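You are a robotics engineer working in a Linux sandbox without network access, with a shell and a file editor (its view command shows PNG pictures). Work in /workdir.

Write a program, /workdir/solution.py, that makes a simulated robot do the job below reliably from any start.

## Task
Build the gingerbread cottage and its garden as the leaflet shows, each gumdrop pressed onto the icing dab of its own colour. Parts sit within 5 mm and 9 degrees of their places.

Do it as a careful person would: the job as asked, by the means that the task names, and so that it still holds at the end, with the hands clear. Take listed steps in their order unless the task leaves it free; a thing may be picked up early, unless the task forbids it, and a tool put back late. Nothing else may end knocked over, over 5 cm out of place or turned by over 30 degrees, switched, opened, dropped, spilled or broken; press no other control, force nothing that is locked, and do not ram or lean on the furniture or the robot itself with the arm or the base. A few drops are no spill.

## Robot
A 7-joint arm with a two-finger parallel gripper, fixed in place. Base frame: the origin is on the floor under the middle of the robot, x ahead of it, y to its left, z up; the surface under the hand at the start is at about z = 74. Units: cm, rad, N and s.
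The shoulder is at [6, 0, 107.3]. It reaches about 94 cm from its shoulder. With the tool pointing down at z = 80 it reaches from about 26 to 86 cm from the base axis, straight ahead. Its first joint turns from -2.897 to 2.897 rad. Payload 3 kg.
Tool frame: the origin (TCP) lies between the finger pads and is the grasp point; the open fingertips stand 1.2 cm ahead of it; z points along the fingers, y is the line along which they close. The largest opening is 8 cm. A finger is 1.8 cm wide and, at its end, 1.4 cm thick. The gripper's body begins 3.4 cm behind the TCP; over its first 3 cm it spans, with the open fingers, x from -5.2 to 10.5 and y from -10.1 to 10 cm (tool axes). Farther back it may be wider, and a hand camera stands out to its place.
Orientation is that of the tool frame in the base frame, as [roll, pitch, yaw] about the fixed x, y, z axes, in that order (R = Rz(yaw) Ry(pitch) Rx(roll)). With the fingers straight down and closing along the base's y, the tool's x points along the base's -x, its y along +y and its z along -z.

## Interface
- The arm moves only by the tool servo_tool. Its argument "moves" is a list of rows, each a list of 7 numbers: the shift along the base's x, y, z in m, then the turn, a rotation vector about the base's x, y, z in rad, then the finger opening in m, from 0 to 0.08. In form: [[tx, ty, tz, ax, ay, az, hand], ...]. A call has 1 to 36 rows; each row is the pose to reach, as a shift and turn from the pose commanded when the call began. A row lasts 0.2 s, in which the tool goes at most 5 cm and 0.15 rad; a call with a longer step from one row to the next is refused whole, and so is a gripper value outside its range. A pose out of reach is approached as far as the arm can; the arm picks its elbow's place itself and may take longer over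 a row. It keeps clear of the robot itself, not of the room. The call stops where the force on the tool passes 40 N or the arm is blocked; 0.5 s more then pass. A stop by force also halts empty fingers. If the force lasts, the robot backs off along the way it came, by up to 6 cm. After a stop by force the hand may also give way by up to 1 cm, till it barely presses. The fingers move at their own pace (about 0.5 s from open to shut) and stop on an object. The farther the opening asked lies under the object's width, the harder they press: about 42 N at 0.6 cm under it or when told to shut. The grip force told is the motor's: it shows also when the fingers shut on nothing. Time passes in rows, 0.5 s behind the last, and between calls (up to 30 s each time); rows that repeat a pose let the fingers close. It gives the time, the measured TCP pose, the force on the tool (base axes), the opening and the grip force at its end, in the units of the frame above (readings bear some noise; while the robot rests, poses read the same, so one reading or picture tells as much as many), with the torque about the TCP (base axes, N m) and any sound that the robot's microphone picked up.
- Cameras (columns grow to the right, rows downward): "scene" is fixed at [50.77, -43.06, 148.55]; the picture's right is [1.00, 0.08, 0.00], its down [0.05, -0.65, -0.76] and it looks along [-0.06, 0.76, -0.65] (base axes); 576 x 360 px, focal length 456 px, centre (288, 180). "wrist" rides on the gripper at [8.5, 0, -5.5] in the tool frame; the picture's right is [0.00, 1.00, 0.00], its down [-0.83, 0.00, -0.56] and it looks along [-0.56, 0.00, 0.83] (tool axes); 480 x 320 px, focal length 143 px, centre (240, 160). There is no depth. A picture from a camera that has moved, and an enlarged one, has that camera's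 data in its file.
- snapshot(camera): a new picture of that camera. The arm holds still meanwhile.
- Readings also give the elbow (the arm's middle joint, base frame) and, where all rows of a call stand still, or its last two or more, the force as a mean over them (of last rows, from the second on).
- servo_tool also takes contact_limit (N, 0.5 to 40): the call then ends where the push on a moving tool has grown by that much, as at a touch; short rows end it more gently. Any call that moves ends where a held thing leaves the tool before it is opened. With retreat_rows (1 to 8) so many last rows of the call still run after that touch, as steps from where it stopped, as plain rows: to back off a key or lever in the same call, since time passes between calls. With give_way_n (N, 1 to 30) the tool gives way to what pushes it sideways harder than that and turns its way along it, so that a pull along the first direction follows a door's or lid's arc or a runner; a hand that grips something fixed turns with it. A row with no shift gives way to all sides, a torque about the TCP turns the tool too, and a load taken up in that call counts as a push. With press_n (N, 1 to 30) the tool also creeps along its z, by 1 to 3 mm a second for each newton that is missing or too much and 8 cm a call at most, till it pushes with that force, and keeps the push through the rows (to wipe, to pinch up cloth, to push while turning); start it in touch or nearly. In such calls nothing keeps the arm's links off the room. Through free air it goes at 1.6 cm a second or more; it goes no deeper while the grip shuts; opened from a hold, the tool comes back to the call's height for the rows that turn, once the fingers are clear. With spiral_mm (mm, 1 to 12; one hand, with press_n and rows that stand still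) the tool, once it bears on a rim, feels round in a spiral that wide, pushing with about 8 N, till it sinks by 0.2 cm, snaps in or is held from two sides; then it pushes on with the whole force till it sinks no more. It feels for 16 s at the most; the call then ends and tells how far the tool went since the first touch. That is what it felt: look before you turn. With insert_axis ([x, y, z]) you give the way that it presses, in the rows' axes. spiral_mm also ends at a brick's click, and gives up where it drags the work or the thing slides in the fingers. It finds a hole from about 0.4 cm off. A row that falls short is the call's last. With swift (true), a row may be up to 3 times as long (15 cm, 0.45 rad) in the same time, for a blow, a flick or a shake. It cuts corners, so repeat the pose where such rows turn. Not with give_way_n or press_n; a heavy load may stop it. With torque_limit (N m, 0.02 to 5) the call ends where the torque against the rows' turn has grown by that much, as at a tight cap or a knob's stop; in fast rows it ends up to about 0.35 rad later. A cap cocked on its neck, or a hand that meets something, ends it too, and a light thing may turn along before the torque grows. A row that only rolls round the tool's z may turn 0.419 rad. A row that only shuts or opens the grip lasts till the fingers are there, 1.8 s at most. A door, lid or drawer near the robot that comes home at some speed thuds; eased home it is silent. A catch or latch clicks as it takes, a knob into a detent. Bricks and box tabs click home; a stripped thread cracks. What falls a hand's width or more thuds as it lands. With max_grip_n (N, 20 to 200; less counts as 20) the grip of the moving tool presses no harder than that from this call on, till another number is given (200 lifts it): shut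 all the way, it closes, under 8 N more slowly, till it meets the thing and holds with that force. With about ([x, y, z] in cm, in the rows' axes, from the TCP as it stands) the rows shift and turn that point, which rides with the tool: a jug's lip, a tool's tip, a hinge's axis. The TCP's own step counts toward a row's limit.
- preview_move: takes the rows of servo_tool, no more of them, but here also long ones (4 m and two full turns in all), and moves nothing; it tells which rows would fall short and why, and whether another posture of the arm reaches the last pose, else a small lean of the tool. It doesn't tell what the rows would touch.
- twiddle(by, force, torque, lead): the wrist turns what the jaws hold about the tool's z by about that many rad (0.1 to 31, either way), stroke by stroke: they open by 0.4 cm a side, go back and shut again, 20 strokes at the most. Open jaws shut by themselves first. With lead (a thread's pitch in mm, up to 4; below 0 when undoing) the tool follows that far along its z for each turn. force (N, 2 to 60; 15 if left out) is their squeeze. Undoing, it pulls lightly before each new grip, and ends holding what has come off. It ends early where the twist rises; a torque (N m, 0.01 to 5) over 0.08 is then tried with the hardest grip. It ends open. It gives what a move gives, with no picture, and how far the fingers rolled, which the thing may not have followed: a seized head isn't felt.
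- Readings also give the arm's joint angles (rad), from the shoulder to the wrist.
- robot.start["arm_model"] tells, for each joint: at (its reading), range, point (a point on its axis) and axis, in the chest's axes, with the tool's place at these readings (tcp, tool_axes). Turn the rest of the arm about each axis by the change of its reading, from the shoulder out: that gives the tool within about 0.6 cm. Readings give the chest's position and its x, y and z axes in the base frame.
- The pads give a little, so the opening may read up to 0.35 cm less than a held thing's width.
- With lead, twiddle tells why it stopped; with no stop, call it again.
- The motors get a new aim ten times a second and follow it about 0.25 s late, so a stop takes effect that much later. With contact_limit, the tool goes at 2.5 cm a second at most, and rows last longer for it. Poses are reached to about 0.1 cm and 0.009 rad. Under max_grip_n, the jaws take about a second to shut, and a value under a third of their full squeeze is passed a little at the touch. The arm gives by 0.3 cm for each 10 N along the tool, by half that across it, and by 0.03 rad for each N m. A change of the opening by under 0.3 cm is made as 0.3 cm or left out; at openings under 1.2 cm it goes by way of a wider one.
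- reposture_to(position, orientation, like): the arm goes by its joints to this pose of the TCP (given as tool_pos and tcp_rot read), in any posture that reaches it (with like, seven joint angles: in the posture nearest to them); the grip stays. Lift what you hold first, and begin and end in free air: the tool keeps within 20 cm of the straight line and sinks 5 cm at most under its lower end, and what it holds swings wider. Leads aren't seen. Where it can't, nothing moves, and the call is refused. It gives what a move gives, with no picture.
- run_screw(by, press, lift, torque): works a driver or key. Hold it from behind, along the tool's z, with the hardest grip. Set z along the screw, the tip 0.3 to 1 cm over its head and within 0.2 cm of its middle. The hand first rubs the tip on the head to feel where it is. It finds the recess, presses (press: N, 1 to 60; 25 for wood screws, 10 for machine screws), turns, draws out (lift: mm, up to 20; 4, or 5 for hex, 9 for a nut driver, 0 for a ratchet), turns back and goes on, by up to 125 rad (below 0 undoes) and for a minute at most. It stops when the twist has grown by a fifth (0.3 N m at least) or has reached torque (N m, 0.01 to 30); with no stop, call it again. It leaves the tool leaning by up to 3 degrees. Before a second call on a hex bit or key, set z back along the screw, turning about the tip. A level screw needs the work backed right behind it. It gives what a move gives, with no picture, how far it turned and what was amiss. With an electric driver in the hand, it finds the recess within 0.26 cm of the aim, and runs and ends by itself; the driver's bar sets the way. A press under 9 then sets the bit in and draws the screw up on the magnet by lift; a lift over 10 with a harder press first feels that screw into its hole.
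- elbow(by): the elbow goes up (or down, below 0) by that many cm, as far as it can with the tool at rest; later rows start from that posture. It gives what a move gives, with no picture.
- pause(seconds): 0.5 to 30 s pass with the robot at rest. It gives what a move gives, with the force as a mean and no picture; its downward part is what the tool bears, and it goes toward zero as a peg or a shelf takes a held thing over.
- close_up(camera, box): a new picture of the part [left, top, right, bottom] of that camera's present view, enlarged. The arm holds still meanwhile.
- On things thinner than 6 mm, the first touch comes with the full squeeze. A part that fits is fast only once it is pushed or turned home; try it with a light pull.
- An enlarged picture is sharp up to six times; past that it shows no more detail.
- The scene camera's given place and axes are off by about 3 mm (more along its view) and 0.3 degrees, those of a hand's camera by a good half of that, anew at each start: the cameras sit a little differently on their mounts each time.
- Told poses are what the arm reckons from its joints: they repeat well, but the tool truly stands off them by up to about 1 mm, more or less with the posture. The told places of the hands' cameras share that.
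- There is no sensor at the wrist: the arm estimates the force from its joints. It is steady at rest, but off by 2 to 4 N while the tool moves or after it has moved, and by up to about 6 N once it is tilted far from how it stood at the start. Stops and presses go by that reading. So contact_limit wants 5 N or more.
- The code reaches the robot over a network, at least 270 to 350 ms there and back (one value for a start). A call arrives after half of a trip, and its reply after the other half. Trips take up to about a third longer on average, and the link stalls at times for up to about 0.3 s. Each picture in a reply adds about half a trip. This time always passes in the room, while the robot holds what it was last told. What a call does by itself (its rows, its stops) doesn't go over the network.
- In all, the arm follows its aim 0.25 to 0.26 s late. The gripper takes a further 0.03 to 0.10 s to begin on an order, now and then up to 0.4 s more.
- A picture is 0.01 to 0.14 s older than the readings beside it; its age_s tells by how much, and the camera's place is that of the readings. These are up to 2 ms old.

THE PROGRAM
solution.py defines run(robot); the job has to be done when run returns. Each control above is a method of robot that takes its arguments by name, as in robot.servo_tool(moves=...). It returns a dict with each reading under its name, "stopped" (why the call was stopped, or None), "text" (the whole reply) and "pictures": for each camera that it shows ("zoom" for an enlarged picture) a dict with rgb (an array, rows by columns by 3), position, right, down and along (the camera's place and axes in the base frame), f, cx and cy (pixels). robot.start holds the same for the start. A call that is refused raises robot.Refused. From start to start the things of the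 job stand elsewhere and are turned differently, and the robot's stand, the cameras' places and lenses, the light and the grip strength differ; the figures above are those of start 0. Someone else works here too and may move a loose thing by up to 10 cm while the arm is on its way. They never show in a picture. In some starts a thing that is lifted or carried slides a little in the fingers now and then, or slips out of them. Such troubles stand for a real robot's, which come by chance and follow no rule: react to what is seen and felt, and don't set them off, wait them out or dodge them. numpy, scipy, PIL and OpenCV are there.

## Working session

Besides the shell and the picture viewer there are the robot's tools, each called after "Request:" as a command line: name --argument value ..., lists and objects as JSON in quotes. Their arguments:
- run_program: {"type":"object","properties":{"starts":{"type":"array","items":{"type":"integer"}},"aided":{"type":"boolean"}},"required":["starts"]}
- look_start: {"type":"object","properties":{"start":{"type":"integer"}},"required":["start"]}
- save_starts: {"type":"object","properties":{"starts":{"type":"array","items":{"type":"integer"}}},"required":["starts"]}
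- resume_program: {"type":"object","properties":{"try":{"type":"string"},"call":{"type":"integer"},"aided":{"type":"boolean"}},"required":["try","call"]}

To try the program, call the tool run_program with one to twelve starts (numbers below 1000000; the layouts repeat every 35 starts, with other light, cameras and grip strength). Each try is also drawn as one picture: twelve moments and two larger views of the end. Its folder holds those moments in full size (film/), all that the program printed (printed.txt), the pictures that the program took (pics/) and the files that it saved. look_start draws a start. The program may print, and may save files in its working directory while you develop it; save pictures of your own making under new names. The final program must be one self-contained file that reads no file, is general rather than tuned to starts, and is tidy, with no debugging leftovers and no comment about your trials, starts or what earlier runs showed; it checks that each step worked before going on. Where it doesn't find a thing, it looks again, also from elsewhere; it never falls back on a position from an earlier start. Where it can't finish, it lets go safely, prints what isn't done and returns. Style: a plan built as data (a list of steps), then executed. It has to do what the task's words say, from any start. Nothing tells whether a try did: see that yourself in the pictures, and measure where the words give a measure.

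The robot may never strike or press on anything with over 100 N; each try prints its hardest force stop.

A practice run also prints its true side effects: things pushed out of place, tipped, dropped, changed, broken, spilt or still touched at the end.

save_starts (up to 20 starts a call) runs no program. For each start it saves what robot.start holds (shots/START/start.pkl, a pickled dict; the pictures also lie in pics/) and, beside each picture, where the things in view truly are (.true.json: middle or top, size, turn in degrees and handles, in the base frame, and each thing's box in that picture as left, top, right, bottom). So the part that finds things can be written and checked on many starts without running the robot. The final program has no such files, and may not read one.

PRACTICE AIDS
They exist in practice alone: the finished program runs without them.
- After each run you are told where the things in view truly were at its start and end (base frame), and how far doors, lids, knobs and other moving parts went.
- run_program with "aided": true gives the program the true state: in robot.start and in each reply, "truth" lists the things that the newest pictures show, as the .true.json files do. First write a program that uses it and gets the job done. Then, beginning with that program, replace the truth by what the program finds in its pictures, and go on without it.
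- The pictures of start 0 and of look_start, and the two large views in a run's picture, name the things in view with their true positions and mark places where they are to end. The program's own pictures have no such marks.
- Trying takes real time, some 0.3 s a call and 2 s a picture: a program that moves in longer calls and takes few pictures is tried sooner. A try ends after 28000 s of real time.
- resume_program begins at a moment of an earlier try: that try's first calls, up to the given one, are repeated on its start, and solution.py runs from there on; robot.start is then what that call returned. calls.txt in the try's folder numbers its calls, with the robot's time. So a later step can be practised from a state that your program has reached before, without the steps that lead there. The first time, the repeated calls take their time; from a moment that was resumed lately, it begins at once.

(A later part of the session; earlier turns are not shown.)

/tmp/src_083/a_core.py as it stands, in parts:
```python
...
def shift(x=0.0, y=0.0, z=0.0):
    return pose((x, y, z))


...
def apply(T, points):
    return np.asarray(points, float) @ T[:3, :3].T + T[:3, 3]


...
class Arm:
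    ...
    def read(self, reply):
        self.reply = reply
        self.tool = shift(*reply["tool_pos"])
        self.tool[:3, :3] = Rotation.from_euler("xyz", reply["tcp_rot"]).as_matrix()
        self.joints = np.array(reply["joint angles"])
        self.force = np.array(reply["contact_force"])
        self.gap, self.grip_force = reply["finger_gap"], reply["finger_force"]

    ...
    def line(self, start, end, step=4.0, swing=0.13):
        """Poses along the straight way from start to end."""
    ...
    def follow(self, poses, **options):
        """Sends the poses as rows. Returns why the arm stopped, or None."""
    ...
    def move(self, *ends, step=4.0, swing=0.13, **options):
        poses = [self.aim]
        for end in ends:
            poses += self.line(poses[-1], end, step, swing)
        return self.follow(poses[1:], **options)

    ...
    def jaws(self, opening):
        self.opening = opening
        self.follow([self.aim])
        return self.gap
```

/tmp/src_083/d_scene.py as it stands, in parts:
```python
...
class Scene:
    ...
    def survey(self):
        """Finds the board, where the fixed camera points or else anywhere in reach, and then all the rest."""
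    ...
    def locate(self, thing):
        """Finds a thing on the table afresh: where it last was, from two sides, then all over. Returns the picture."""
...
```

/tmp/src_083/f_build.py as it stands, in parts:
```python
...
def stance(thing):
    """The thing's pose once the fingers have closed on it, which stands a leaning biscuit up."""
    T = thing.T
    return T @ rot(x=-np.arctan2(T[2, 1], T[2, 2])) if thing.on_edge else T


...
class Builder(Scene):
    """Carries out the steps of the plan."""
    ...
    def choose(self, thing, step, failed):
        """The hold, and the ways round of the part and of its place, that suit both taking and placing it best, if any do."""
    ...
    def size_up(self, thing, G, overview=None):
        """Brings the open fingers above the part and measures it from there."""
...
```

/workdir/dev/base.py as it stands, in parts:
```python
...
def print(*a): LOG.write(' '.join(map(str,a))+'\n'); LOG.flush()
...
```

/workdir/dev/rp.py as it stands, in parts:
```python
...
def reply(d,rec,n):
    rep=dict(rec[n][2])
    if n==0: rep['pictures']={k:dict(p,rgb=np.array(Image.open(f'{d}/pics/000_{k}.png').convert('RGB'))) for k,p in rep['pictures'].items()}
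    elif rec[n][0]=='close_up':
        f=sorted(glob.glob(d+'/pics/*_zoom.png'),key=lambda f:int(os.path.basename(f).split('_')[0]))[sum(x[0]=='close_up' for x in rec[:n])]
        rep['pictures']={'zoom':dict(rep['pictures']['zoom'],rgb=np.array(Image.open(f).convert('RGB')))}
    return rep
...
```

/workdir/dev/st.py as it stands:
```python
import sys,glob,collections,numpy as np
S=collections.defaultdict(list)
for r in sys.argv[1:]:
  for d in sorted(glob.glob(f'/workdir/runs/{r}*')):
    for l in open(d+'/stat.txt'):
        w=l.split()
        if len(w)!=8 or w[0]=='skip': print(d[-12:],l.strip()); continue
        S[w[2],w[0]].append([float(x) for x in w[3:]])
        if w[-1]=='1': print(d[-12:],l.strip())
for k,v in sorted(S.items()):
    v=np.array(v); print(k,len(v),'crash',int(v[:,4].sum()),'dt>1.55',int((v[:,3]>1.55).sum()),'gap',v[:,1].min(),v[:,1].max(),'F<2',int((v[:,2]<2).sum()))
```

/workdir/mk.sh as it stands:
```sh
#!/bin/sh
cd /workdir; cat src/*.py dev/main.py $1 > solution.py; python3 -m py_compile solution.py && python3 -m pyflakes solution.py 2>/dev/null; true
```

Request:
run_program --starts '[146,119,115,135]' --aided true

```text
start 146: the program ran to its end; ended at 429 s after 279 calls; force stops 0; side effects: gb wall0 broken; gb gable0 broken; gb wall1 broken; gb gable1 broken; picture: runs/093_start146/film.png
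truly, at the start (base frame, cm): iced cake board middle [70.0, 0.0, 75.1], turned -90.0 degrees; gingerbread side wall middle [74.9, 25.5, 78.2], turned -2.0 degrees; doorway gable middle [75.1, 33.1, 79.7], turned -2.0 degrees; gingerbread roof panel middle [57.9, 25.5, 75.0], turned -130.0 degrees; gingerbread fence middle [77.9, -20.6, 76.9], turned -3.0 degrees; gingerbread side wall middle [74.8, 21.7, 78.2], turned -2.0 degrees; window gable middle [75.0, 29.3, 79.7], turned -2.0 degrees; gingerbread roof panel middle [61.5, 51.3, 75.0], turned 39.0 degrees; gingerbread fence middle [77.7, -24.2, 76.9], turned -3.0 degrees; forked tree half middle [77.2, -35.0, 78.8], turned -3.0 degrees; pointed tree half middle [77.4, -31.4, 79.1], turned -3.0 degrees; red gingerbread door middle [77.6, -27.8, 77.3], turned -3.0 degrees; wafer roll middle [58.7, -18.9, 74.7], turned 99.0 degrees; red gumdrop middle [62.9, -30.2, 75.5], turned -71.0 degrees; yellow gumdrop middle [61.5, -39.4, 75.5], turned -123.0 degrees; green gumdrop middle [69.7, -24.8, 75.5], turned -116.0 degrees
truly, at the end (base frame, cm): iced cake board middle [70.0, 0.0, 75.1], turned -90.0 degrees; gingerbread side wall middle [75.1, 25.7, 78.3], turned -1.0 degrees; doorway gable middle [-1015.0, -1430.0, -5995.1], turned 0.0 degrees; gingerbread roof panel middle [57.9, 25.5, 75.0], turned -130.0 degrees; gingerbread fence middle [77.9, -20.6, 76.9], turned -3.0 degrees; gingerbread side wall middle [-1315.0, -1430.0, -5996.6], turned 0.0 degrees; window gable middle [-1415.0, -1430.1, -5995.1], turned 2.0 degrees; gingerbread roof panel middle [61.5, 51.3, 75.0], turned 39.0 degrees; gingerbread fence middle [77.7, -24.2, 76.9], turned -3.0 degrees; forked tree half middle [77.2, -35.0,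 78.8], turned -3.0 degrees; pointed tree half middle [77.4, -31.4, 79.1], turned -3.0 degrees; red gingerbread door middle [77.6, -27.8, 77.3], turned -3.0 degrees; wafer roll middle [58.7, -18.9, 74.7], turned 99.0 degrees; red gumdrop middle [62.9, -30.2, 75.5], turned -71.0 degrees; yellow gumdrop middle [61.5, -39.4, 75.5], turned -123.0 degrees; green gumdrop middle [69.7, -24.8, 75.5], turned -116.0 degrees

start 119: the program ran to its end; ended at 1278 s after 1013 calls; force stops 0; side effects: gb gable0 broken; picture: runs/093_start119/film.png
truly, at the start (base frame, cm): iced cake board middle [48.6, 56.1, 75.1], turned -44.0 degrees; gingerbread side wall middle [27.0, 74.1, 78.2], turned 43.0 degrees; doorway gable middle [21.9, 79.6, 79.7], turned 43.0 degrees; gingerbread roof panel middle [18.0, 60.6, 75.0], turned 55.0 degrees; gingerbread fence middle [64.7, 45.5, 76.9], turned 48.0 degrees; gingerbread side wall middle [29.6, 71.3, 78.2], turned 43.0 degrees; window gable middle [24.5, 76.9, 79.7], turned 43.0 degrees; gingerbread roof panel middle [3.1, 83.0, 75.0], turned -175.0 degrees; gingerbread fence middle [67.4, 43.1, 76.9], turned 48.0 degrees; forked tree half middle [75.4, 35.8, 78.8], turned 48.0 degrees; pointed tree half middle [72.7, 38.2, 79.1], turned 48.0 degrees; red gingerbread door middle [70.1, 40.7, 77.3], turned 48.0 degrees; wafer roll middle [52.3, 25.6, 74.7], turned -132.0 degrees; red gumdrop middle [26.7, 45.8, 75.0], turned 164.0 degrees; yellow gumdrop middle [59.2, 29.3, 75.5], turned -166.0 degrees; green gumdrop middle [61.3, 37.4, 75.5], turned -114.0 degrees
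truly, at the end (base frame, cm): iced cake board middle [48.6, 56.1, 75.1], turned -44.0 degrees; gingerbread side wall middle [27.2, 74.4, 78.2], turned 44.0 degrees; doorway gable middle [289.9, -1725.3, -5995.1], turned 44.0 degrees; gingerbread fence middle [64.7, 45.5, 76.9], turned 48.0 degrees; gingerbread side wall middle [29.7, 72.0, 78.2], turned 45.0 degrees; window gable middle [24.6, 77.1, 79.7], turned 44.0 degrees; gingerbread roof panel middle [3.1, 83.0, 75.0], turned -175.0 degrees; gingerbread fence middle [67.4, 43.1, 76.9], turned 48.0 degrees; forked tree half middle [75.4, 35.8, 78.8], turned 48.0 degrees; pointed tree half middle [72.7, 38.2, 79.1], turned 48.0 degrees; red gingerbread door middle [70.1, 40.7, 77.3], turned 48.0 degrees; wafer roll middle [52.3, 25.6, 74.7], turned -132.0 degrees; yellow gumdrop middle [59.2, 29.3, 75.5], turned -166.0 degrees; green gumdrop middle [61.3, 37.4, 75.5], turned -114.0 degrees; purple gumdrop middle [43.1, 31.4, 75.0], turned 164.0 degrees; wide slotted block middle [25.9, 75.8, 75.0], turned -45.0 degrees

start 115: the program ran to its end; ended at 408 s after 298 calls; force stops 0; side effects: gb wall0 broken; gb gable0 broken; gb wall1 broken; picture: runs/093_start115/film.png
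truly, at the start (base frame, cm): iced cake board middle [52.9, -3.9, 75.1], turned 15.0 degrees; gingerbread side wall middle [65.4, 21.4, 78.2], turned 11.0 degrees; doorway gable middle [63.9, 28.8, 79.7], turned 11.0 degrees; gingerbread roof panel middle [47.5, 44.9, 75.0], turned 154.0 degrees; gingerbread fence middle [62.9, -31.6, 76.9], turned 5.0 degrees; gingerbread side wall middle [66.1, 17.6, 78.2], turned 11.0 degrees; window gable middle [64.6, 25.1, 79.7], turned 11.0 degrees; gingerbread roof panel middle [44.7, 24.3, 75.0], turned -116.0 degrees; gingerbread fence middle [63.2, -35.2, 76.9], turned 5.0 degrees; forked tree half middle [64.0, -46.0, 78.8], turned 5.0 degrees; pointed tree half middle [63.7, -42.4, 79.1], turned 5.0 degrees; red gingerbread door middle [63.4, -38.8, 77.3], turned 5.0 degrees; wafer roll middle [39.2, -29.3, 74.7], turned -167.0 degrees; red gumdrop middle [51.2, -26.9, 75.5], turned -154.0 degrees; yellow gumdrop middle [77.1, -31.2, 75.0], turned -33.0 degrees; green gumdrop middle [72.3, -24.5, 75.0], turned 178.0 degrees
truly, at the end (base frame, cm): iced cake board middle [52.9, -3.9, 75.1], turned 15.0 degrees; gingerbread side wall middle [-930.6, -1434.6, -5996.6], turned 9.0 degrees; doorway gable middle [-1030.6, -1434.6, -5995.1], turned 11.0 degrees; gingerbread roof panel middle [47.5, 44.9, 75.0], turned 154.0 degrees; gingerbread fence middle [62.9, -31.6, 76.9], turned 5.0 degrees; gingerbread side wall middle [-1330.6, -1434.5, -5996.6], turned 10.0 degrees; window gable middle [64.9, 25.1, 79.7], turned 9.0 degrees; gingerbread roof panel middle [44.7, 24.3, 75.0], turned -116.0 degrees; gingerbread fence middle [63.2, -35.2, 76.9], turned 5.0 degrees; forked tree half middle [64.0, -46.0, 78.8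], turned 5.0 degrees; pointed tree half middle [63.7, -42.4, 79.1], turned 5.0 degrees; red gingerbread door middle [63.4, -38.8, 77.3], turned 5.0 degrees; wafer roll middle [39.2, -29.3, 74.7], turned -167.0 degrees; red gumdrop middle [51.2, -26.9, 75.5], turned -154.0 degrees; yellow gumdrop middle [77.1, -31.2, 75.0], turned -33.0 degrees; green gumdrop middle [72.3, -24.5, 75.0], turned 178.0 degrees

start 135: the program ran to its end; ended at 1080 s after 833 calls; force stops 0; side effects: gb wall1 broken; gb gable1 broken; picture: runs/093_start135/film.png
truly, at the start (base frame, cm): iced cake board middle [49.8, 37.0, 75.1], turned -43.0 degrees; gingerbread side wall middle [34.1, 58.1, 78.2], turned 55.0 degrees; doorway gable middle [27.8, 62.4, 79.7], turned 55.0 degrees; gingerbread roof panel middle [19.0, 40.9, 75.0], turned 47.0 degrees; gingerbread fence middle [73.9, 27.3, 76.9], turned 22.0 degrees; gingerbread side wall middle [37.2, 55.9, 78.2], turned 55.0 degrees; window gable middle [30.9, 60.2, 79.7], turned 55.0 degrees; gingerbread roof panel middle [8.4, 54.9, 75.0], turned 110.0 degrees; gingerbread fence middle [75.3, 24.0, 76.9], turned 22.0 degrees; forked tree half middle [79.3, 14.0, 78.8], turned 22.0 degrees; pointed tree half middle [78.0, 17.3, 79.1], turned 22.0 degrees; red gingerbread door middle [76.6, 20.7, 77.3], turned 22.0 degrees; wafer roll middle [41.6, 16.1, 74.7], turned -6.0 degrees; red gumdrop middle [81.0, 4.3, 75.0], turned -13.0 degrees; yellow gumdrop middle [60.4, -2.7, 75.0], turned 173.0 degrees; green gumdrop middle [60.3, 21.7, 75.0], turned -101.0 degrees
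truly, at the end (base frame, cm): iced cake board middle [49.8, 37.0, 75.1], turned -43.0 degrees; gingerbread side wall middle [34.0, 58.1, 78.2], turned 55.0 degrees; doorway gable middle [27.8, 62.5, 79.7], turned 55.0 degrees; gingerbread roof panel middle [19.0, 40.9, 75.0], turned 47.0 degrees; gingerbread fence middle [73.9, 27.3, 76.9], turned 22.0 degrees; gingerbread side wall middle [77.8, -1958.7, -5996.6], turned 55.0 degrees; window gable middle [7.1, -2029.4, -5995.1], turned 55.0 degrees; gingerbread fence middle [75.3, 24.0, 76.9], turned 22.0 degrees; forked tree half middle [79.3, 14.0, 78.8], turned 22.0 degrees; pointed tree half middle [78.0, 17.3, 79.1], turned 22.0 degrees; red gingerbread door middle [76.6, 20.7, 77.3], turned 22.0 degrees; wafer roll middle [41.6, 16.1, 74.7], turned -6.0 degrees; red gumdrop middle [81.0, 4.3, 75.0], turned -13.0 degrees; yellow gumdrop middle [60.4, -2.7, 75.0], turned 173.0 degrees; green gumdrop middle [60.3, 21.7, 75.0], turned -101.0 degrees; purple gumdrop middle [67.9, 8.9, 75.5], turned -121.0 degrees
```

```bash
cd /workdir; python3 dev/st.py 093
```

```text
093_start115 doorway 24 C 1.5 0.81 17.5 1.2 1
093_start115 wall 28 C 1.5 0.39 0.0 1.3 1
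093_start115 wall 1 B 0.94 0.39 0.0 1.3 1
093_start119 doorway 41 C 1.5 0.66 36.5 1.0 1
093_start119 skip window gable the window gable has been moved
093_start135 window 0 A 1.01 0.41 0.1 1.3 1
093_start135 wall 0 C 1.49 0.41 0.0 1.3 1
093_start146 doorway 6 C 1.5 0.68 25.4 1.1 1
093_start146 window 4 C 1.5 0.41 0.0 1.3 1
093_start146 wall 24 B 0.99 0.44 0.1 1.7 1
093_start146 wall 15 C 1.5 0.61 23.7 1.3 1
('A', 'doorway') 61 crash 0 dt>1.55 0 gap 0.6 0.6 F<2 0
('A', 'wall') 126 crash 0 dt>1.55 0 gap 0.57 0.61 F<2 0
('A', 'window') 4 crash 1 dt>1.55 0 gap 0.41 0.61 F<2 1
('B', 'doorway') 56 crash 0 dt>1.55 1 gap 0.6 0.65 F<2 0
('B', 'wall') 93 crash 2 dt>1.55 1 gap 0.39 0.65 F<2 2
('C', 'doorway') 47 crash 3 dt>1.55 0 gap 0.6 0.81 F<2 0
('C', 'wall') 124 crash 3 dt>1.55 0 gap 0.39 0.62 F<2 2
('C', 'window') 2 crash 1 dt>1.55 0 gap 0.41 0.61 F<2 1
```

```bash
cd /workdir; cat > solution.py <<'E'
import numpy as np
def run(robot):
    t=[robot.start['clock']]; s=[1]
    def j(o,mv=False,**k):
        s[0]*=-1
        a=robot.servo_tool(moves=[[0,0,s[0]*.002*mv,0,0,0,o/100]],**k); dt=a['clock']-t[0]; t[0]=a['clock']; return f"{a['finger_gap']:.2f}/{dt:.1f}"
    def seq(name,pre,last,n=5,**k):
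        o=[]
        for _ in range(n):
            j(0,max_grip_n=200)
            for p in pre: g=j(p)
            o.append(g[:4]+'>'+j(last,**k))
        print(name,pre,last,k,*o)
    seq('',(8,),.46,3); seq('',(8,),.46,3,max_grip_n=20); seq('',(8,),.46,3,mv=True); seq('',(8,),.46,3,mv=True,max_grip_n=20)
    seq('',(8,),0,3,mv=True);seq('',(8,),0,3,mv=True,max_grip_n=20)
    seq('',(1.6,1.0),.46,max_grip_n=20); seq('',(1.6,1.0),.485,mv=True); seq('',(1.6,.8),.46,mv=True); seq('',(1.6,.6),.46,mv=True); seq('',(1.6,.6),.46)
    seq('',(1.6,.52),.48,mv=True); seq('',(1.6,),.5); seq('',(1.6,),.9); seq('',(1.6,),.7)
E
```

```text
(no output)
```

Request:
run_program --starts '[146]' --aided true

```text
start 146: the program ran to its end; ended at 293 s after 219 calls; force stops 0; side effects: none; picture: runs/094_start146/film.png
truly, at the start (base frame, cm): iced cake board middle [70.0, 0.0, 75.1], turned -90.0 degrees; gingerbread side wall middle [74.9, 25.5, 78.2], turned -2.0 degrees; doorway gable middle [75.1, 33.1, 79.7], turned -2.0 degrees; gingerbread roof panel middle [57.9, 25.5, 75.0], turned -130.0 degrees; gingerbread fence middle [77.9, -20.6, 76.9], turned -3.0 degrees; gingerbread side wall middle [74.8, 21.7, 78.2], turned -2.0 degrees; window gable middle [75.0, 29.3, 79.7], turned -2.0 degrees; gingerbread roof panel middle [61.5, 51.3, 75.0], turned 39.0 degrees; gingerbread fence middle [77.7, -24.2, 76.9], turned -3.0 degrees; forked tree half middle [77.2, -35.0, 78.8], turned -3.0 degrees; pointed tree half middle [77.4, -31.4, 79.1], turned -3.0 degrees; red gingerbread door middle [77.6, -27.8, 77.3], turned -3.0 degrees; wafer roll middle [58.7, -18.9, 74.7], turned 99.0 degrees; red gumdrop middle [62.9, -30.2, 75.5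], turned -71.0 degrees; yellow gumdrop middle [61.5, -39.4, 75.5], turned -123.0 degrees; green gumdrop middle [69.7, -24.8, 75.5], turned -116.0 degrees
truly, at the end (base frame, cm): iced cake board middle [70.0, 0.0, 75.1], turned -90.0 degrees; gingerbread side wall middle [74.9, 25.5, 78.2], turned -2.0 degrees; doorway gable middle [75.1, 33.1, 79.7], turned -2.0 degrees; gingerbread roof panel middle [57.9, 25.5, 75.0], turned -130.0 degrees; gingerbread fence middle [77.9, -20.6, 76.9], turned -3.0 degrees; gingerbread side wall middle [74.8, 21.7, 78.2], turned -2.0 degrees; window gable middle [75.0, 29.3, 79.7], turned -2.0 degrees; gingerbread roof panel middle [61.5, 51.3, 75.0], turned 39.0 degrees; gingerbread fence middle [77.7, -24.2, 76.9], turned -3.0 degrees; forked tree half middle [77.2, -35.0, 78.8], turned -3.0 degrees; pointed tree half middle [77.4, -31.4, 79.1], turned -3.0 degrees; red gingerbread door middle [77.6, -27.8, 77.3], turned -3.0 degrees; wafer roll middle [58.7, -18.9, 74.7], turned 99.0 degrees; red gumdrop middle [62.9, -30.2, 75.5], turned -71.0 degrees; yellow gumdrop middle [61.5, -39.4, 75.5], turned -123.0 degrees; green gumdrop middle [69.7, -24.8, 75.5], turned -116.0 degrees
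 (8,) 0.46 {} 7.96>0.44/1.5 7.99>0.44/1.5 7.96>0.51/1.5
 (8,) 0.46 {'max_grip_n': 20} 7.96>0.41/3.3 7.96>0.37/3.5 7.96>0.37/4.0
 (8,) 0.46 {'mv': True} 7.99>0.44/1.3 7.96>0.37/1.5 7.96>0.37/1.6
 (8,) 0.46 {'mv': True, 'max_grip_n': 20} 7.99>3.30/1.5 7.96>5.58/1.1 7.99>3.37/1.6
 (8,) 0 {'mv': True} 7.99>0.00/1.6 7.99>0.00/1.6 7.99>0.00/1.6
 (8,) 0 {'mv': True, 'max_grip_n': 20} 7.99>5.61/1.1 7.99>3.23/1.6 7.96>3.30/1.6
 (1.6, 1.0) 0.46 {'max_grip_n': 20} 0.99>0.41/1.2 0.99>0.41/1.1 0.99>0.41/1.0 0.99>0.41/1.3 0.99>0.41/1.4
 (1.6, 1.0) 0.485 {'mv': True} 0.99>0.37/1.6 0.99>0.41/1.6 0.99>0.37/1.6 0.99>0.41/1.5 0.99>0.41/1.6
 (1.6, 0.8) 0.46 {'mv': True} 0.82>0.41/1.5 0.82>0.51/1.6 0.82>0.41/1.5 0.82>0.41/1.5 0.82>0.41/1.6
 (1.6, 0.6) 0.46 {'mv': True} 0.61>0.61/1.1 0.61>0.61/1.2 0.61>0.61/1.1 0.61>0.61/1.1 0.61>0.61/1.2
 (1.6, 0.6) 0.46 {} 0.61>0.61/1.1 0.61>0.61/1.1 0.61>0.61/1.1 0.61>0.61/1.1 0.61>0.61/1.1
 (1.6, 0.52) 0.48 {'mv': True} 0.61>0.61/1.1 0.61>0.61/1.1 0.61>0.61/1.1 0.61>0.61/1.2 0.61>0.61/1.1
 (1.6,) 0.5 {} 1.60>0.41/1.4 1.60>0.41/1.0 1.60>0.41/1.3 1.60>0.41/1.3 1.60>0.41/1.2
 (1.6,) 0.9 {} 1.60>0.99/1.3 1.60>0.99/1.3 1.60>0.99/1.3 1.60>0.99/1.1 1.60>0.99/1.1
 (1.6,) 0.7 {} 1.60>0.61/1.3 1.60>0.61/1.2 1.60>0.61/1.1 1.60>0.61/1.3 1.60>0.61/1.4
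```

```bash
cd /workdir; cat > solution.py <<'E'
import numpy as np
def run(robot):
    t=[robot.start['clock']]; X=[False]
    def j(o,**k):
        a=robot.servo_tool(moves=[[0,0,0,0,0,0,o/100]],**k); dt=a['clock']-t[0]; t[0]=a['clock']; X[0]|='crash' in a['text']
        return f"{a['finger_gap']:.2f}/{a['finger_force']:.0f}/{dt:.1f}{'X' if X[0] else ''}"
    print('bench',j(.46,max_grip_n=20))
    for pre in [(1.5,1.0),(1.5,),(1.6,),(1.4,),(1.2,),(1.8,)]:
        print(pre,end=' ')
        for _ in range(4):
            for p in pre: j(p,max_grip_n=200)
            print(j(.46,max_grip_n=20),end=' ')
            if X[0]: return
        print()
E
```

```text
(no output)
```

Request:
resume_program --try "077_start146" --call 110 --aided true

```text
start 146: the program ran to its end; ended at 231 s after 4 calls; force stops 0; side effects: gb gable0 broken; picture: runs/095_start146/film.png
truly, at the start (base frame, cm): iced cake board middle [70.0, 0.0, 75.1], turned -90.0 degrees; gingerbread side wall middle [74.9, 25.5, 78.2], turned -2.0 degrees; doorway gable middle [75.1, 33.1, 79.7], turned -2.0 degrees; gingerbread roof panel middle [57.9, 25.5, 75.0], turned -130.0 degrees; gingerbread fence middle [77.9, -20.6, 76.9], turned -3.0 degrees; gingerbread side wall middle [74.8, 21.7, 78.2], turned -2.0 degrees; window gable middle [75.0, 29.3, 79.7], turned -2.0 degrees; gingerbread roof panel middle [61.5, 51.3, 75.0], turned 39.0 degrees; gingerbread fence middle [77.7, -24.2, 76.9], turned -3.0 degrees; forked tree half middle [77.2, -35.0, 78.8], turned -3.0 degrees; pointed tree half middle [77.4, -31.4, 79.1], turned -3.0 degrees; red gingerbread door middle [77.6, -27.8, 77.3], turned -3.0 degrees; wafer roll middle [58.7, -18.9, 74.7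], turned 99.0 degrees; red gumdrop middle [62.9, -30.2, 75.5], turned -71.0 degrees; yellow gumdrop middle [61.5, -39.4, 75.5], turned -123.0 degrees; green gumdrop middle [69.7, -24.8, 75.5], turned -116.0 degrees
truly, at the end (base frame, cm): iced cake board middle [70.0, 0.0, 75.1], turned -90.0 degrees; gingerbread side wall middle [73.5, 0.3, 78.4], turned 0.0 degrees; doorway gable middle [-1015.0, -1430.0, -5995.1], turned -2.0 degrees; gingerbread roof panel middle [57.9, 25.5, 75.0], turned -130.0 degrees; gingerbread fence middle [77.9, -20.6, 76.9], turned -3.0 degrees; gingerbread side wall middle [73.5, 8.7, 78.4], turned 0.0 degrees; window gable middle [78.3, 4.5, 80.9], turned 90.0 degrees; gingerbread roof panel middle [61.5, 51.3, 75.0], turned 39.0 degrees; gingerbread fence middle [77.7, -24.2, 76.9], turned -3.0 degrees; forked tree half middle [77.2, -35.0, 78.8], turned -3.0 degrees; pointed tree half middle [77.4, -31.4, 79.1], turned -3.0 degrees; red gingerbread door middle [77.6, -27.8, 77.3], turned -3.0 degrees; wafer roll middle [58.7, -18.9, 74.7], turned 99.0 degrees; red gumdrop middle [62.9, -30.2, 75.5], turned -71.0 degrees; yellow gumdrop middle [61.5, -39.4, 75.5], turned -123.0 degrees; green gumdrop middle [69.7, -24.8, 75.5], turned -116.0 degrees
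bench 0.65/24/1.1X
(1.5, 1.0) 0.48/0/1.5X
```

```bash
cd /workdir; cat > solution.py <<'E'
import numpy as np
def run(robot):
    t=[robot.start['clock']]; s=[1]
    def j(o,mv=False,**k):
        s[0]*=-1
        a=robot.servo_tool(moves=[[0,0,s[0]*.002*mv,0,0,0,o/100]],**k); dt=a['clock']-t[0]; t[0]=a['clock']; return f"{a['finger_gap']:.2f}/{dt:.1f}"
    def seq(pre,last,n=4,**k):
        o=[]
        for _ in range(n):
            for p in pre: g=j(p,max_grip_n=200)
            o.append(j(last,**k))
        print(g[:4],last,*k.values(),*o)
    for w in (1.1,1.2,1.3,1.4,1.5,1.6,1.7,1.8,2.0,2.2): seq((w,),.46,max_grip_n=20)
    for w in (4,4.2,4.4,4.6,5,6): seq((w,),.46,mv=True,max_grip_n=20)
    for f in (25,30,40): seq((8,),.46,mv=True,max_grip_n=f)
E
```

```text
(no output)
```

Request:
run_program --starts '[119]' --aided true

```text
start 119: the program ran to its end; ended at 199 s after 152 calls; force stops 0; side effects: none; picture: runs/096_start119/film.png
truly, at the start (base frame, cm): iced cake board middle [48.6, 56.1, 75.1], turned -44.0 degrees; gingerbread side wall middle [27.0, 74.1, 78.2], turned 43.0 degrees; doorway gable middle [21.9, 79.6, 79.7], turned 43.0 degrees; gingerbread roof panel middle [18.0, 60.6, 75.0], turned 55.0 degrees; gingerbread fence middle [64.7, 45.5, 76.9], turned 48.0 degrees; gingerbread side wall middle [29.6, 71.3, 78.2], turned 43.0 degrees; window gable middle [24.5, 76.9, 79.7], turned 43.0 degrees; gingerbread roof panel middle [3.1, 83.0, 75.0], turned -175.0 degrees; gingerbread fence middle [67.4, 43.1, 76.9], turned 48.0 degrees; forked tree half middle [75.4, 35.8, 78.8], turned 48.0 degrees; pointed tree half middle [72.7, 38.2, 79.1], turned 48.0 degrees; red gingerbread door middle [70.1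, 40.7, 77.3], turned 48.0 degrees; wafer roll middle [52.3, 25.6, 74.7], turned -132.0 degrees; red gumdrop middle [26.7, 45.8, 75.0], turned 164.0 degrees; yellow gumdrop middle [59.2, 29.3, 75.5], turned -166.0 degrees; green gumdrop middle [61.3, 37.4, 75.5], turned -114.0 degrees
truly, at the end (base frame, cm): iced cake board middle [48.6, 56.1, 75.1], turned -44.0 degrees; gingerbread side wall middle [27.0, 74.1, 78.2], turned 43.0 degrees; doorway gable middle [21.9, 79.6, 79.7], turned 43.0 degrees; gingerbread roof panel middle [18.0, 60.6, 75.0], turned 55.0 degrees; gingerbread fence middle [64.7, 45.5, 76.9], turned 48.0 degrees; gingerbread side wall middle [29.6, 71.3, 78.2], turned 43.0 degrees; window gable middle [24.5, 76.9, 79.7], turned 43.0 degrees; gingerbread roof panel middle [3.1, 83.0, 75.0], turned -175.0 degrees; gingerbread fence middle [67.4, 43.1, 76.9], turned 48.0 degrees; forked tree half middle [75.4, 35.8, 78.8], turned 48.0 degrees; pointed tree half middle [72.7, 38.2, 79.1], turned 48.0 degrees; red gingerbread door middle [70.1, 40.7, 77.3], turned 48.0 degrees; wafer roll middle [52.3, 25.6, 74.7], turned -132.0 degrees; red gumdrop middle [26.7, 45.8, 75.0], turned 164.0 degrees; yellow gumdrop middle [59.2, 29.3, 75.5], turned -166.0 degrees; green gumdrop middle [61.3, 37.4, 75.5], turned -114.0 degrees
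1.11 0.46 20 0.66/1.0 0.55/1.8 0.51/1.2 0.63/1.0
1.22 0.46 20 0.70/1.7 0.61/1.6 0.61/1.7 0.70/2.2
1.27 0.46 20 0.79/1.0 0.57/1.7 0.48/1.9 0.53/1.7
1.44 0.46 20 0.43/1.2 0.48/1.5 0.70/1.8 0.73/1.2
1.51 0.46 20 0.49/1.3 0.40/1.2 0.42/1.6 0.43/1.2
1.60 0.46 20 0.68/1.2 0.49/1.2 0.61/1.3 0.49/1.8
1.69 0.46 20 0.79/1.2 0.78/1.3 0.75/1.2 0.40/1.4
1.81 0.46 20 0.81/1.2 0.82/1.2 0.40/2.0 0.82/1.3
2.06 0.46 20 0.46/1.4 0.42/2.9 0.45/1.4 0.49/1.4
2.16 0.46 20 0.82/1.5 0.43/2.9 0.46/1.6 0.70/1.5
3.99 0.46 True 20 1.12/1.5 2.53/1.0 1.17/1.5 2.49/1.1
4.15 0.46 True 20 2.68/1.0 1.30/1.5 1.48/1.5 1.65/1.5
4.39 0.46 True 20 2.73/1.0 1.40/1.6 2.90/1.0 1.43/1.5
4.60 0.46 True 20 1.60/1.6 1.63/1.5 3.10/1.1 2.92/1.0
5.01 0.46 True 20 1.99/1.5 2.10/1.5 3.51/1.0 3.51/1.0
6.01 0.46 True 20 4.51/1.0 3.01/1.6 3.10/1.5 4.53/1.0
8.00 0.46 True 25 6.01/1.0 4.99/1.5 6.19/1.0 4.39/1.5
8.00 0.46 True 30 5.87/1.0 5.87/1.0 4.47/1.5 5.89/1.0
7.96 0.46 True 40 0.39/1.5 0.39/1.0 0.40/1.6 0.42/1.5
```

```bash
cd /workdir; cat > dev/x_stat2.py <<'E'

def _run(robot):
    b=Builder(robot); arm=b.arm; b.survey(); rng=np.random.default_rng(SEED)
    out=open('stat.txt','w')
    for k,step in enumerate(PLAN[:4][::-1]):
        thing=next(t for t in b.things if t.name==step.part and t.step is None); thing.step=step
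        try:
            ov=b.locate(thing.carrier); G,turn,goal=b.choose(thing,step,[]); thing.T=thing.T@turn; b.size_up(thing,G,ov)
        except Exception as e: out.write(f'skip {step.part} {e}\n'); continue
        tool=stance(thing)@G; P=stance(thing); arm.heard=''
        arm.move(shift(z=3)@tool,shift(z=2)@tool,step=1.5)
        if arm.move(tool,step=.6,contact_limit=8): arm.move(shift(z=4)@tool); continue
        for n,a in enumerate(ORDER(k)):
            o=dict(x=0,y=0,z=0,r=0,w=0,p=0,o=1.5,m=0,a=.46); o.update({w[0]:float(w[1:]) for w in a.split(',')}); s=rng.choice([-1,1])
            at=shift(*apply(G,[0,0,.3]))
            nat=P@shift(o['x'],0,o['z'])@shift(*rng.normal(0,[.04,.02,.04]))@at@rot(*rng.normal(0,.001,3))@rot(y=o['p'])@inv(at)@G
            T=nat@shift(y=o['y']*s)@shift(z=.3)@rot(x=o['r']*s,z=o['w']*s)@shift(z=-.3)
            arm.opening=o['o']; arm.follow([arm.aim,arm.aim,*arm.line(arm.aim,T,.8),T])
            if 'crash' in arm.heard: out.write(f'before {a}\n'); break
            if o['m']: arm.jaws(o['m'])
            g0=arm.gap; t0=arm.reply['clock']; arm.jaws(o['a'])
            X='crash' in arm.heard
            out.write(f"{step.part.split()[0]} {n} {a} {g0} {arm.gap} {arm.grip_force} {arm.reply['clock']-t0:.1f} {int(X)}\n"); out.flush()
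            if X: break
            if o['y'] or o['r'] or o['w']: arm.move(nat)
        arm.jaws(1.5); arm.move(shift(z=4)@tool,step=1.2)
E
cat > dev/st2.py <<'E'
import sys,glob,itertools
for r in sys.argv[1:]:
  for d in sorted(glob.glob(f'/workdir/runs/{r}*')):
    L=[l.split() for l in open(d+'/stat.txt')]; o=d[-12:]+':'; last=None
    for w in L:
        if len(w)!=8 or w[0]=='skip': o+=' <'+' '.join(w)+'>'; continue
        if w[1]=='0': o+='\n  '+w[0]+':'; last=None
        if w[2]!=last: o+=' '+w[2]+'='; last=w[2]
        o+=f'X({w[3]}>{w[4]}/{w[5]}/{w[6]})' if w[7]=='1' else ('d' if float(w[6])>1.6 else '.')
    print(o)
E
cat > /tmp/x.py <<'E'
SEED=1
def ORDER(k):
    V=[['z1.0','y.15','o1.6','o1.5'],['x3,z-2.0','o1.6','y.15','o1.5'],['y.15','z.9','o1.6','o1.5'],['z.9','o1.4','y.15','o1.5']][k]
    return [v for v in V for _ in range(10)]
E
./mk.sh "dev/x_stat2.py /tmp/x.py"
```

```text
(no output)
```

Request:
run_program --starts '[146,115]' --aided true

```text
start 146: the program ran to its end; ended at 487 s after 285 calls; force stops 0; side effects: gb wall0 broken; gb wall1 broken; picture: runs/097_start146/film.png
truly, at the start (base frame, cm): iced cake board middle [70.0, 0.0, 75.1], turned -90.0 degrees; gingerbread side wall middle [74.9, 25.5, 78.2], turned -2.0 degrees; doorway gable middle [75.1, 33.1, 79.7], turned -2.0 degrees; gingerbread roof panel middle [57.9, 25.5, 75.0], turned -130.0 degrees; gingerbread fence middle [77.9, -20.6, 76.9], turned -3.0 degrees; gingerbread side wall middle [74.8, 21.7, 78.2], turned -2.0 degrees; window gable middle [75.0, 29.3, 79.7], turned -2.0 degrees; gingerbread roof panel middle [61.5, 51.3, 75.0], turned 39.0 degrees; gingerbread fence middle [77.7, -24.2, 76.9], turned -3.0 degrees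; forked tree half middle [77.2, -35.0, 78.8], turned -3.0 degrees; pointed tree half middle [77.4, -31.4, 79.1], turned -3.0 degrees; red gingerbread door middle [77.6, -27.8, 77.3], turned -3.0 degrees; wafer roll middle [58.7, -18.9, 74.7], turned 99.0 degrees; red gumdrop middle [62.9, -30.2, 75.5], turned -71.0 degrees; yellow gumdrop middle [61.5, -39.4, 75.5], turned -123.0 degrees; green gumdrop middle [69.7, -24.8, 75.5], turned -116.0 degrees
truly, at the end (base frame, cm): iced cake board middle [70.0, 0.0, 75.1], turned -90.0 degrees; gingerbread side wall middle [-915.0, -1430.0, -5996.6], turned -2.0 degrees; doorway gable middle [75.4, 33.1, 79.7], turned -2.0 degrees; gingerbread roof panel middle [57.9, 25.5, 75.0], turned -130.0 degrees; gingerbread fence middle [77.9, -20.6, 76.9], turned -3.0 degrees; gingerbread side wall middle [-1315.0, -1430.0, -5996.6], turned -2.0 degrees; window gable middle [74.9, 29.2, 79.7], turned -2.0 degrees; gingerbread roof panel middle [61.5, 51.3, 75.0], turned 39.0 degrees; gingerbread fence middle [77.7, -24.2, 76.9], turned -3.0 degrees; forked tree half middle [77.2, -35.0, 78.8], turned -3.0 degrees; pointed tree half middle [77.4, -31.4, 79.1], turned -3.0 degrees; red gingerbread door middle [77.6, -27.8, 77.3], turned -3.0 degrees; wafer roll middle [58.7, -18.9, 74.7], turned 99.0 degrees; red gumdrop middle [62.9, -30.2, 75.5], turned -71.0 degrees; yellow gumdrop middle [61.5, -39.4, 75.5], turned -123.0 degrees; green gumdrop middle [69.7, -24.8, 75.5], turned -116.0 degrees

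start 115: the program ran to its end; ended at 383 s after 234 calls; force stops 0; side effects: gb wall0 broken; gb gable0 broken; gb wall1 broken; picture: runs/097_start115/film.png
truly, at the start (base frame, cm): iced cake board middle [52.9, -3.9, 75.1], turned 15.0 degrees; gingerbread side wall middle [65.4, 21.4, 78.2], turned 11.0 degrees; doorway gable middle [63.9, 28.8, 79.7], turned 11.0 degrees; gingerbread roof panel middle [47.5, 44.9, 75.0], turned 154.0 degrees; gingerbread fence middle [62.9, -31.6, 76.9], turned 5.0 degrees; gingerbread side wall middle [66.1, 17.6, 78.2], turned 11.0 degrees; window gable middle [64.6, 25.1, 79.7], turned 11.0 degrees; gingerbread roof panel middle [44.7, 24.3, 75.0], turned -116.0 degrees; gingerbread fence middle [63.2, -35.2, 76.9], turned 5.0 degrees; forked tree half middle [64.0, -46.0, 78.8], turned 5.0 degrees; pointed tree half middle [63.7, -42.4, 79.1], turned 5.0 degrees; red gingerbread door middle [63.4, -38.8, 77.3], turned 5.0 degrees; wafer roll middle [39.2, -29.3, 74.7], turned -167.0 degrees; red gumdrop middle [51.2, -26.9, 75.5], turned -154.0 degrees; yellow gumdrop middle [77.1, -31.2, 75.0], turned -33.0 degrees; green gumdrop middle [72.3, -24.5, 75.0], turned 178.0 degrees
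truly, at the end (base frame, cm): iced cake board middle [52.9, -3.9, 75.1], turned 15.0 degrees; gingerbread side wall middle [-930.6, -1434.6, -5996.6], turned 11.0 degrees; doorway gable middle [-1030.6, -1434.5, -5995.1], turned 11.0 degrees; gingerbread roof panel middle [47.5, 44.9, 75.0], turned 154.0 degrees; gingerbread fence middle [62.9, -31.6, 76.9], turned 5.0 degrees; gingerbread side wall middle [-1330.6, -1434.5, -5996.6], turned 11.0 degrees; window gable middle [64.6, 25.0, 79.7], turned 11.0 degrees; gingerbread roof panel middle [44.7, 24.3, 75.0], turned -116.0 degrees; gingerbread fence middle [63.2, -35.2, 76.9], turned 5.0 degrees; forked tree half middle [64.0, -46.0, 78.8], turned 5.0 degrees; pointed tree half middle [63.7, -42.4, 79.1], turned 5.0 degrees; red gingerbread door middle [63.4, -38.8, 77.3], turned 5.0 degrees; wafer roll middle [39.2, -29.3, 74.7], turned -167.0 degrees; red gumdrop middle [51.2, -26.9, 75.5], turned -154.0 degrees; yellow gumdrop middle [77.1, -31.2, 75.0], turned -33.0 degrees; green gumdrop middle [72.3, -24.5, 75.0], turned 178.0 degrees
```

```bash
cd /workdir; python3 dev/st2.py 097
```

```text
097_start115:
  doorway: z1.0=.......... y.15=.......... o1.6=.......... o1.5=.X(1.5>0.81/18.5/1.2)
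  window: x3,z-2.0=.......... o1.6=.......... y.15=.......... o1.5=..........
  wall: y.15=X(1.5>0.39/0.1/1.3)
  wall: z.9=.X(1.47>0.39/0.0/1.5)
097_start146:
  doorway: z1.0=.......... y.15=.......... o1.6=.......... o1.5=..........
  window: x3,z-2.0=.......... o1.6=.......... y.15=.......... o1.5=..........
  wall: y.15=.......... z.9=..X(1.5>0.41/0.2/1.6)
  wall: z.9=..X(1.5>0.41/0.1/1.7)
```

```bash
cd /workdir; python3 - <<'E'
import glob,collections,numpy as np
for d in sorted(glob.glob('runs/097*')+glob.glob('runs/093*')):
    S=collections.defaultdict(list)
    for l in open(d+'/stat.txt'):
        w=l.split()
        if len(w)==8 and w[0]!='skip' and w[7]=='0': S[w[0],w[2]].append([float(x) for x in w[3:7]])
    print(d)
    for k,v in S.items():
        v=np.array(v); print('  ',*k,len(v),'pre',dict(collections.Counter(v[:,0].tolist())),'gap',dict(collections.Counter(v[:,1].tolist())),'F',v[:,2].min(),v[:,2].max())
E
```

```text
runs/093_start115
   doorway A 9 pre {0.99: 9} gap {0.6: 9} F 8.5 9.3
   doorway B 11 pre {0.99: 11} gap {0.62: 4, 0.6: 7} F 8.5 10.1
   doorway C 4 pre {1.5: 4} gap {0.6: 3, 0.62: 1} F 8.8 9.1
   wall A 11 pre {0.99: 11} gap {0.6: 10, 0.57: 1} F 8.3 9.1
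   wall C 11 pre {1.5: 11} gap {0.6: 9, 0.62: 2} F 8.4 10.1
   wall B 7 pre {0.99: 7} gap {0.6: 4, 0.62: 3} F 6.0 9.9
runs/093_start119
   doorway A 20 pre {1.0: 20} gap {0.6: 20} F 7.4 8.5
   doorway B 13 pre {1.0: 13} gap {0.61: 7, 0.6: 5, 0.63: 1} F 7.1 9.4
   doorway C 8 pre {1.5: 8} gap {0.61: 4, 0.6: 4} F 7.8 8.8
   wall A 62 pre {1.0: 62} gap {0.6: 62} F 7.2 8.6
   wall C 64 pre {1.5: 64} gap {0.6: 48, 0.61: 16} F 7.1 8.8
   wall B 54 pre {1.0: 54} gap {0.61: 18, 0.6: 36} F 7.2 8.9
runs/093_start135
   doorway C 28 pre {1.49: 28} gap {0.62: 11, 0.6: 17} F 5.0 6.4
   doorway B 30 pre {1.01: 30} gap {0.6: 14, 0.62: 16} F 5.0 6.4
   doorway A 32 pre {1.01: 32} gap {0.6: 32} F 4.8 6.1
   wall A 36 pre {1.01: 36} gap {0.6: 36} F 4.9 6.1
   wall B 21 pre {1.01: 21} gap {0.6: 16, 0.62: 5} F 5.2 6.5
   wall C 33 pre {1.49: 33} gap {0.6: 21, 0.62: 12} F 5.0 6.8
runs/093_start146
   doorway C 4 pre {1.5: 4} gap {0.61: 4} F 4.8 5.4
   doorway B 2 pre {0.99: 2} gap {0.65: 2} F 5.3 5.8
   window A 3 pre {1.02: 3} gap {0.61: 3} F 4.1 5.2
   window C 1 pre {1.5: 1} gap {0.61: 1} F 5.6 5.6
   wall B 9 pre {0.99: 9} gap {0.61: 8, 0.65: 1} F 4.8 6.5
   wall C 13 pre {1.5: 13} gap {0.61: 13} F 4.9 5.7
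   wall A 17 pre {0.99: 17} gap {0.61: 17} F 4.6 5.4
runs/097_start115
   doorway z1.0 10 pre {1.5: 5, 1.47: 5} gap {0.57: 9, 0.6: 1} F 7.8 10.1
   doorway y.15 10 pre {1.5: 10} gap {0.6: 10} F 8.5 10.2
   doorway o1.6 10 pre {1.61: 10} gap {0.6: 10} F 8.5 9.3
   doorway o1.5 1 pre {1.5: 1} gap {0.6: 1} F 8.8 8.8
   window x3,z-2.0 10 pre {1.5: 2, 1.47: 8} gap {0.6: 1, 0.57: 9} F 8.5 10.0
   window o1.6 10 pre {1.59: 10} gap {0.57: 10} F 9.0 9.6
   window y.15 10 pre {1.47: 9, 1.5: 1} gap {0.6: 3, 0.57: 7} F 9.2 10.1
   window o1.5 10 pre {1.47: 8, 1.5: 2} gap {0.57: 8, 0.6: 2} F 9.0 10.0
   wall z.9 1 pre {1.5: 1} gap {0.57: 1} F 7.4 7.4
runs/097_start146
   doorway z1.0 10 pre {1.5: 10} gap {0.58: 10} F 4.0 5.4
   doorway y.15 10 pre {1.5: 10} gap {0.61: 10} F 5.0 5.5
   doorway o1.6 10 pre {1.6: 10} gap {0.61: 10} F 4.6 5.2
   doorway o1.5 10 pre {1.5: 10} gap {0.61: 10} F 4.5 5.9
   window x3,z-2.0 10 pre {1.5: 10} gap {0.61: 10} F 4.4 6.0
   window o1.6 10 pre {1.6: 10} gap {0.61: 10} F 4.5 5.2
   window y.15 10 pre {1.5: 10} gap {0.61: 10} F 4.6 5.5
   window o1.5 10 pre {1.5: 10} gap {0.61: 10} F 4.5 5.5
   wall y.15 10 pre {1.5: 10} gap {0.58: 1, 0.61: 9} F 4.8 5.6
   wall z.9 4 pre {1.5: 4} gap {0.58: 4} F 4.4 5.3
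```

```bash
cd /workdir; cat > solution.py <<'E'
import numpy as np
def run(robot):
    v=int(open('/workdir/dev/var.txt').read()); open('/workdir/dev/var.txt','w').write(str(v+1))
    d=[(0,0,-.8),(0,0,-1.7),(0,0,.3)][v]
    def j(o,d=(0,0,0)): return robot.servo_tool(moves=[[d[0]/100,d[1]/100,d[2]/100,0,0,0,o/100]])
    j(1.5); j(1.5,d); j(1.0); a=j(.46)
    print(d,np.round(np.array(a['tool_pos'])-robot.start['tool_pos'],2),a['finger_gap'],a['finger_force'],'crash' in a['text'])
E
echo 0 > dev/var.txt; ls runs/077_start146/pics | sed -n 1,60p | tr '\n' ' '
```

```text
000_scene.json 000_scene.png 000_wrist.json 000_wrist.png 006_zoom.json 006_zoom.png 008_zoom.json 008_zoom.png 011_zoom.json 011_zoom.png 013_zoom.json 013_zoom.png 016_zoom.json 016_zoom.png 018_zoom.json 018_zoom.png 021_zoom.json 021_zoom.png 026_zoom.json 026_zoom.png 029_zoom.json 029_zoom.png 034_zoom.json 034_zoom.png 040_zoom.json 040_zoom.png 044_zoom.json 044_zoom.png 050_zoom.json 050_zoom.png 051_zoom.json 051_zoom.png 055_zoom.json 055_zoom.png 056_zoom.json 056_zoom.png 063_zoom.json 063_zoom.png 065_zoom.json 065_zoom.png 071_zoom.json 071_zoom.png 076_zoom.json 076_zoom.png 081_zoom.json 081_zoom.png 087_zoom.json 087_zoom.png 088_zoom.json 088_zoom.png 091_zoom.json 091_zoom.png 092_zoom.json 092_zoom.png 099_zoom.json 099_zoom.png 101_zoom.json 101_zoom.png 106_zoom.json 106_zoom.png 
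```

Request:
resume_program --try "077_start146" --call 110 --aided true

```text
start 146: the program ran to its end; ended at 230 s after 4 calls; force stops 0; side effects: gb gable0 is still touched; picture: runs/098_start146/film.png
truly, at the start (base frame, cm): iced cake board middle [70.0, 0.0, 75.1], turned -90.0 degrees; gingerbread side wall middle [74.9, 25.5, 78.2], turned -2.0 degrees; doorway gable middle [75.1, 33.1, 79.7], turned -2.0 degrees; gingerbread roof panel middle [57.9, 25.5, 75.0], turned -130.0 degrees; gingerbread fence middle [77.9, -20.6, 76.9], turned -3.0 degrees; gingerbread side wall middle [74.8, 21.7, 78.2], turned -2.0 degrees; window gable middle [75.0, 29.3, 79.7], turned -2.0 degrees; gingerbread roof panel middle [61.5, 51.3, 75.0], turned 39.0 degrees; gingerbread fence middle [77.7, -24.2, 76.9], turned -3.0 degrees; forked tree half middle [77.2, -35.0, 78.8], turned -3.0 degrees; pointed tree half middle [77.4, -31.4, 79.1], turned -3.0 degrees; red gingerbread door middle [77.6, -27.8, 77.3], turned -3.0 degrees; wafer roll middle [58.7, -18.9, 74.7], turned 99.0 degrees; red gumdrop middle [62.9, -30.2, 75.5], turned -71.0 degrees; yellow gumdrop middle [61.5, -39.4, 75.5], turned -123.0 degrees; green gumdrop middle [69.7, -24.8, 75.5], turned -116.0 degrees
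truly, at the end (base frame, cm): iced cake board middle [70.0, 0.0, 75.1], turned -90.0 degrees; gingerbread side wall middle [73.5, 0.3, 78.4], turned 0.0 degrees; doorway gable middle [75.1, 33.1, 79.7], turned -1.0 degrees; gingerbread roof panel middle [57.9, 25.5, 75.0], turned -130.0 degrees; gingerbread fence middle [77.9, -20.6, 76.9], turned -3.0 degrees; gingerbread side wall middle [73.5, 8.7, 78.4], turned 0.0 degrees; window gable middle [78.3, 4.5, 80.9], turned 90.0 degrees; gingerbread roof panel middle [61.5, 51.3, 75.0], turned 39.0 degrees; gingerbread fence middle [77.7, -24.2, 76.9], turned -3.0 degrees; forked tree half middle [77.2, -35.0, 78.8], turned -3.0 degrees; pointed tree half middle [77.4, -31.4, 79.1], turned -3.0 degrees; red gingerbread door middle [77.6, -27.8, 77.3], turned -3.0 degrees; wafer roll middle [58.7, -18.9, 74.7], turned 99.0 degrees; red gumdrop middle [62.9, -30.2, 75.5], turned -71.0 degrees; yellow gumdrop middle [61.5, -39.4, 75.5], turned -123.0 degrees; green gumdrop middle [69.7, -24.8, 75.5], turned -116.0 degrees
(0, 0, -0.8) [ 0.   -0.04 -0.78] 0.61 5.3 False
```

Request:
resume_program --try "077_start146" --call 110 --aided true

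```text
start 146: the program ran to its end; ended at 230 s after 4 calls; force stops 0; side effects: gb gable0 is still touched; picture: runs/099_start146/film.png
truly, at the start (base frame, cm): iced cake board middle [70.0, 0.0, 75.1], turned -90.0 degrees; gingerbread side wall middle [74.9, 25.5, 78.2], turned -2.0 degrees; doorway gable middle [75.1, 33.1, 79.7], turned -2.0 degrees; gingerbread roof panel middle [57.9, 25.5, 75.0], turned -130.0 degrees; gingerbread fence middle [77.9, -20.6, 76.9], turned -3.0 degrees; gingerbread side wall middle [74.8, 21.7, 78.2], turned -2.0 degrees; window gable middle [75.0, 29.3, 79.7], turned -2.0 degrees; gingerbread roof panel middle [61.5, 51.3, 75.0], turned 39.0 degrees; gingerbread fence middle [77.7, -24.2, 76.9], turned -3.0 degrees; forked tree half middle [77.2, -35.0, 78.8], turned -3.0 degrees; pointed tree half middle [77.4, -31.4, 79.1], turned -3.0 degrees; red gingerbread door middle [77.6, -27.8, 77.3], turned -3.0 degrees; wafer roll middle [58.7, -18.9, 74.7], turned 99.0 degrees; red gumdrop middle [62.9, -30.2, 75.5], turned -71.0 degrees; yellow gumdrop middle [61.5, -39.4, 75.5], turned -123.0 degrees; green gumdrop middle [69.7, -24.8, 75.5], turned -116.0 degrees
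truly, at the end (base frame, cm): iced cake board middle [70.0, 0.0, 75.1], turned -90.0 degrees; gingerbread side wall middle [73.5, 0.3, 78.4], turned 0.0 degrees; doorway gable middle [75.1, 33.1, 79.7], turned -1.0 degrees; gingerbread roof panel middle [57.9, 25.5, 75.0], turned -130.0 degrees; gingerbread fence middle [77.9, -20.6, 76.9], turned -3.0 degrees; gingerbread side wall middle [73.5, 8.7, 78.4], turned 0.0 degrees; window gable middle [78.3, 4.5, 80.9], turned 90.0 degrees; gingerbread roof panel middle [61.5, 51.3, 75.0], turned 39.0 degrees; gingerbread fence middle [77.7, -24.2, 76.9], turned -3.0 degrees; forked tree half middle [77.2, -35.0, 78.8], turned -3.0 degrees; pointed tree half middle [77.4, -31.4, 79.1], turned -3.0 degrees; red gingerbread door middle [77.6, -27.8, 77.3], turned -3.0 degrees; wafer roll middle [58.7, -18.9, 74.7], turned 99.0 degrees; red gumdrop middle [62.9, -30.2, 75.5], turned -71.0 degrees; yellow gumdrop middle [61.5, -39.4, 75.5], turned -123.0 degrees; green gumdrop middle [69.7, -24.8, 75.5], turned -116.0 degrees
(0, 0, -1.7) [-0.02 -0.07 -1.72] 0.61 4.8 False
```

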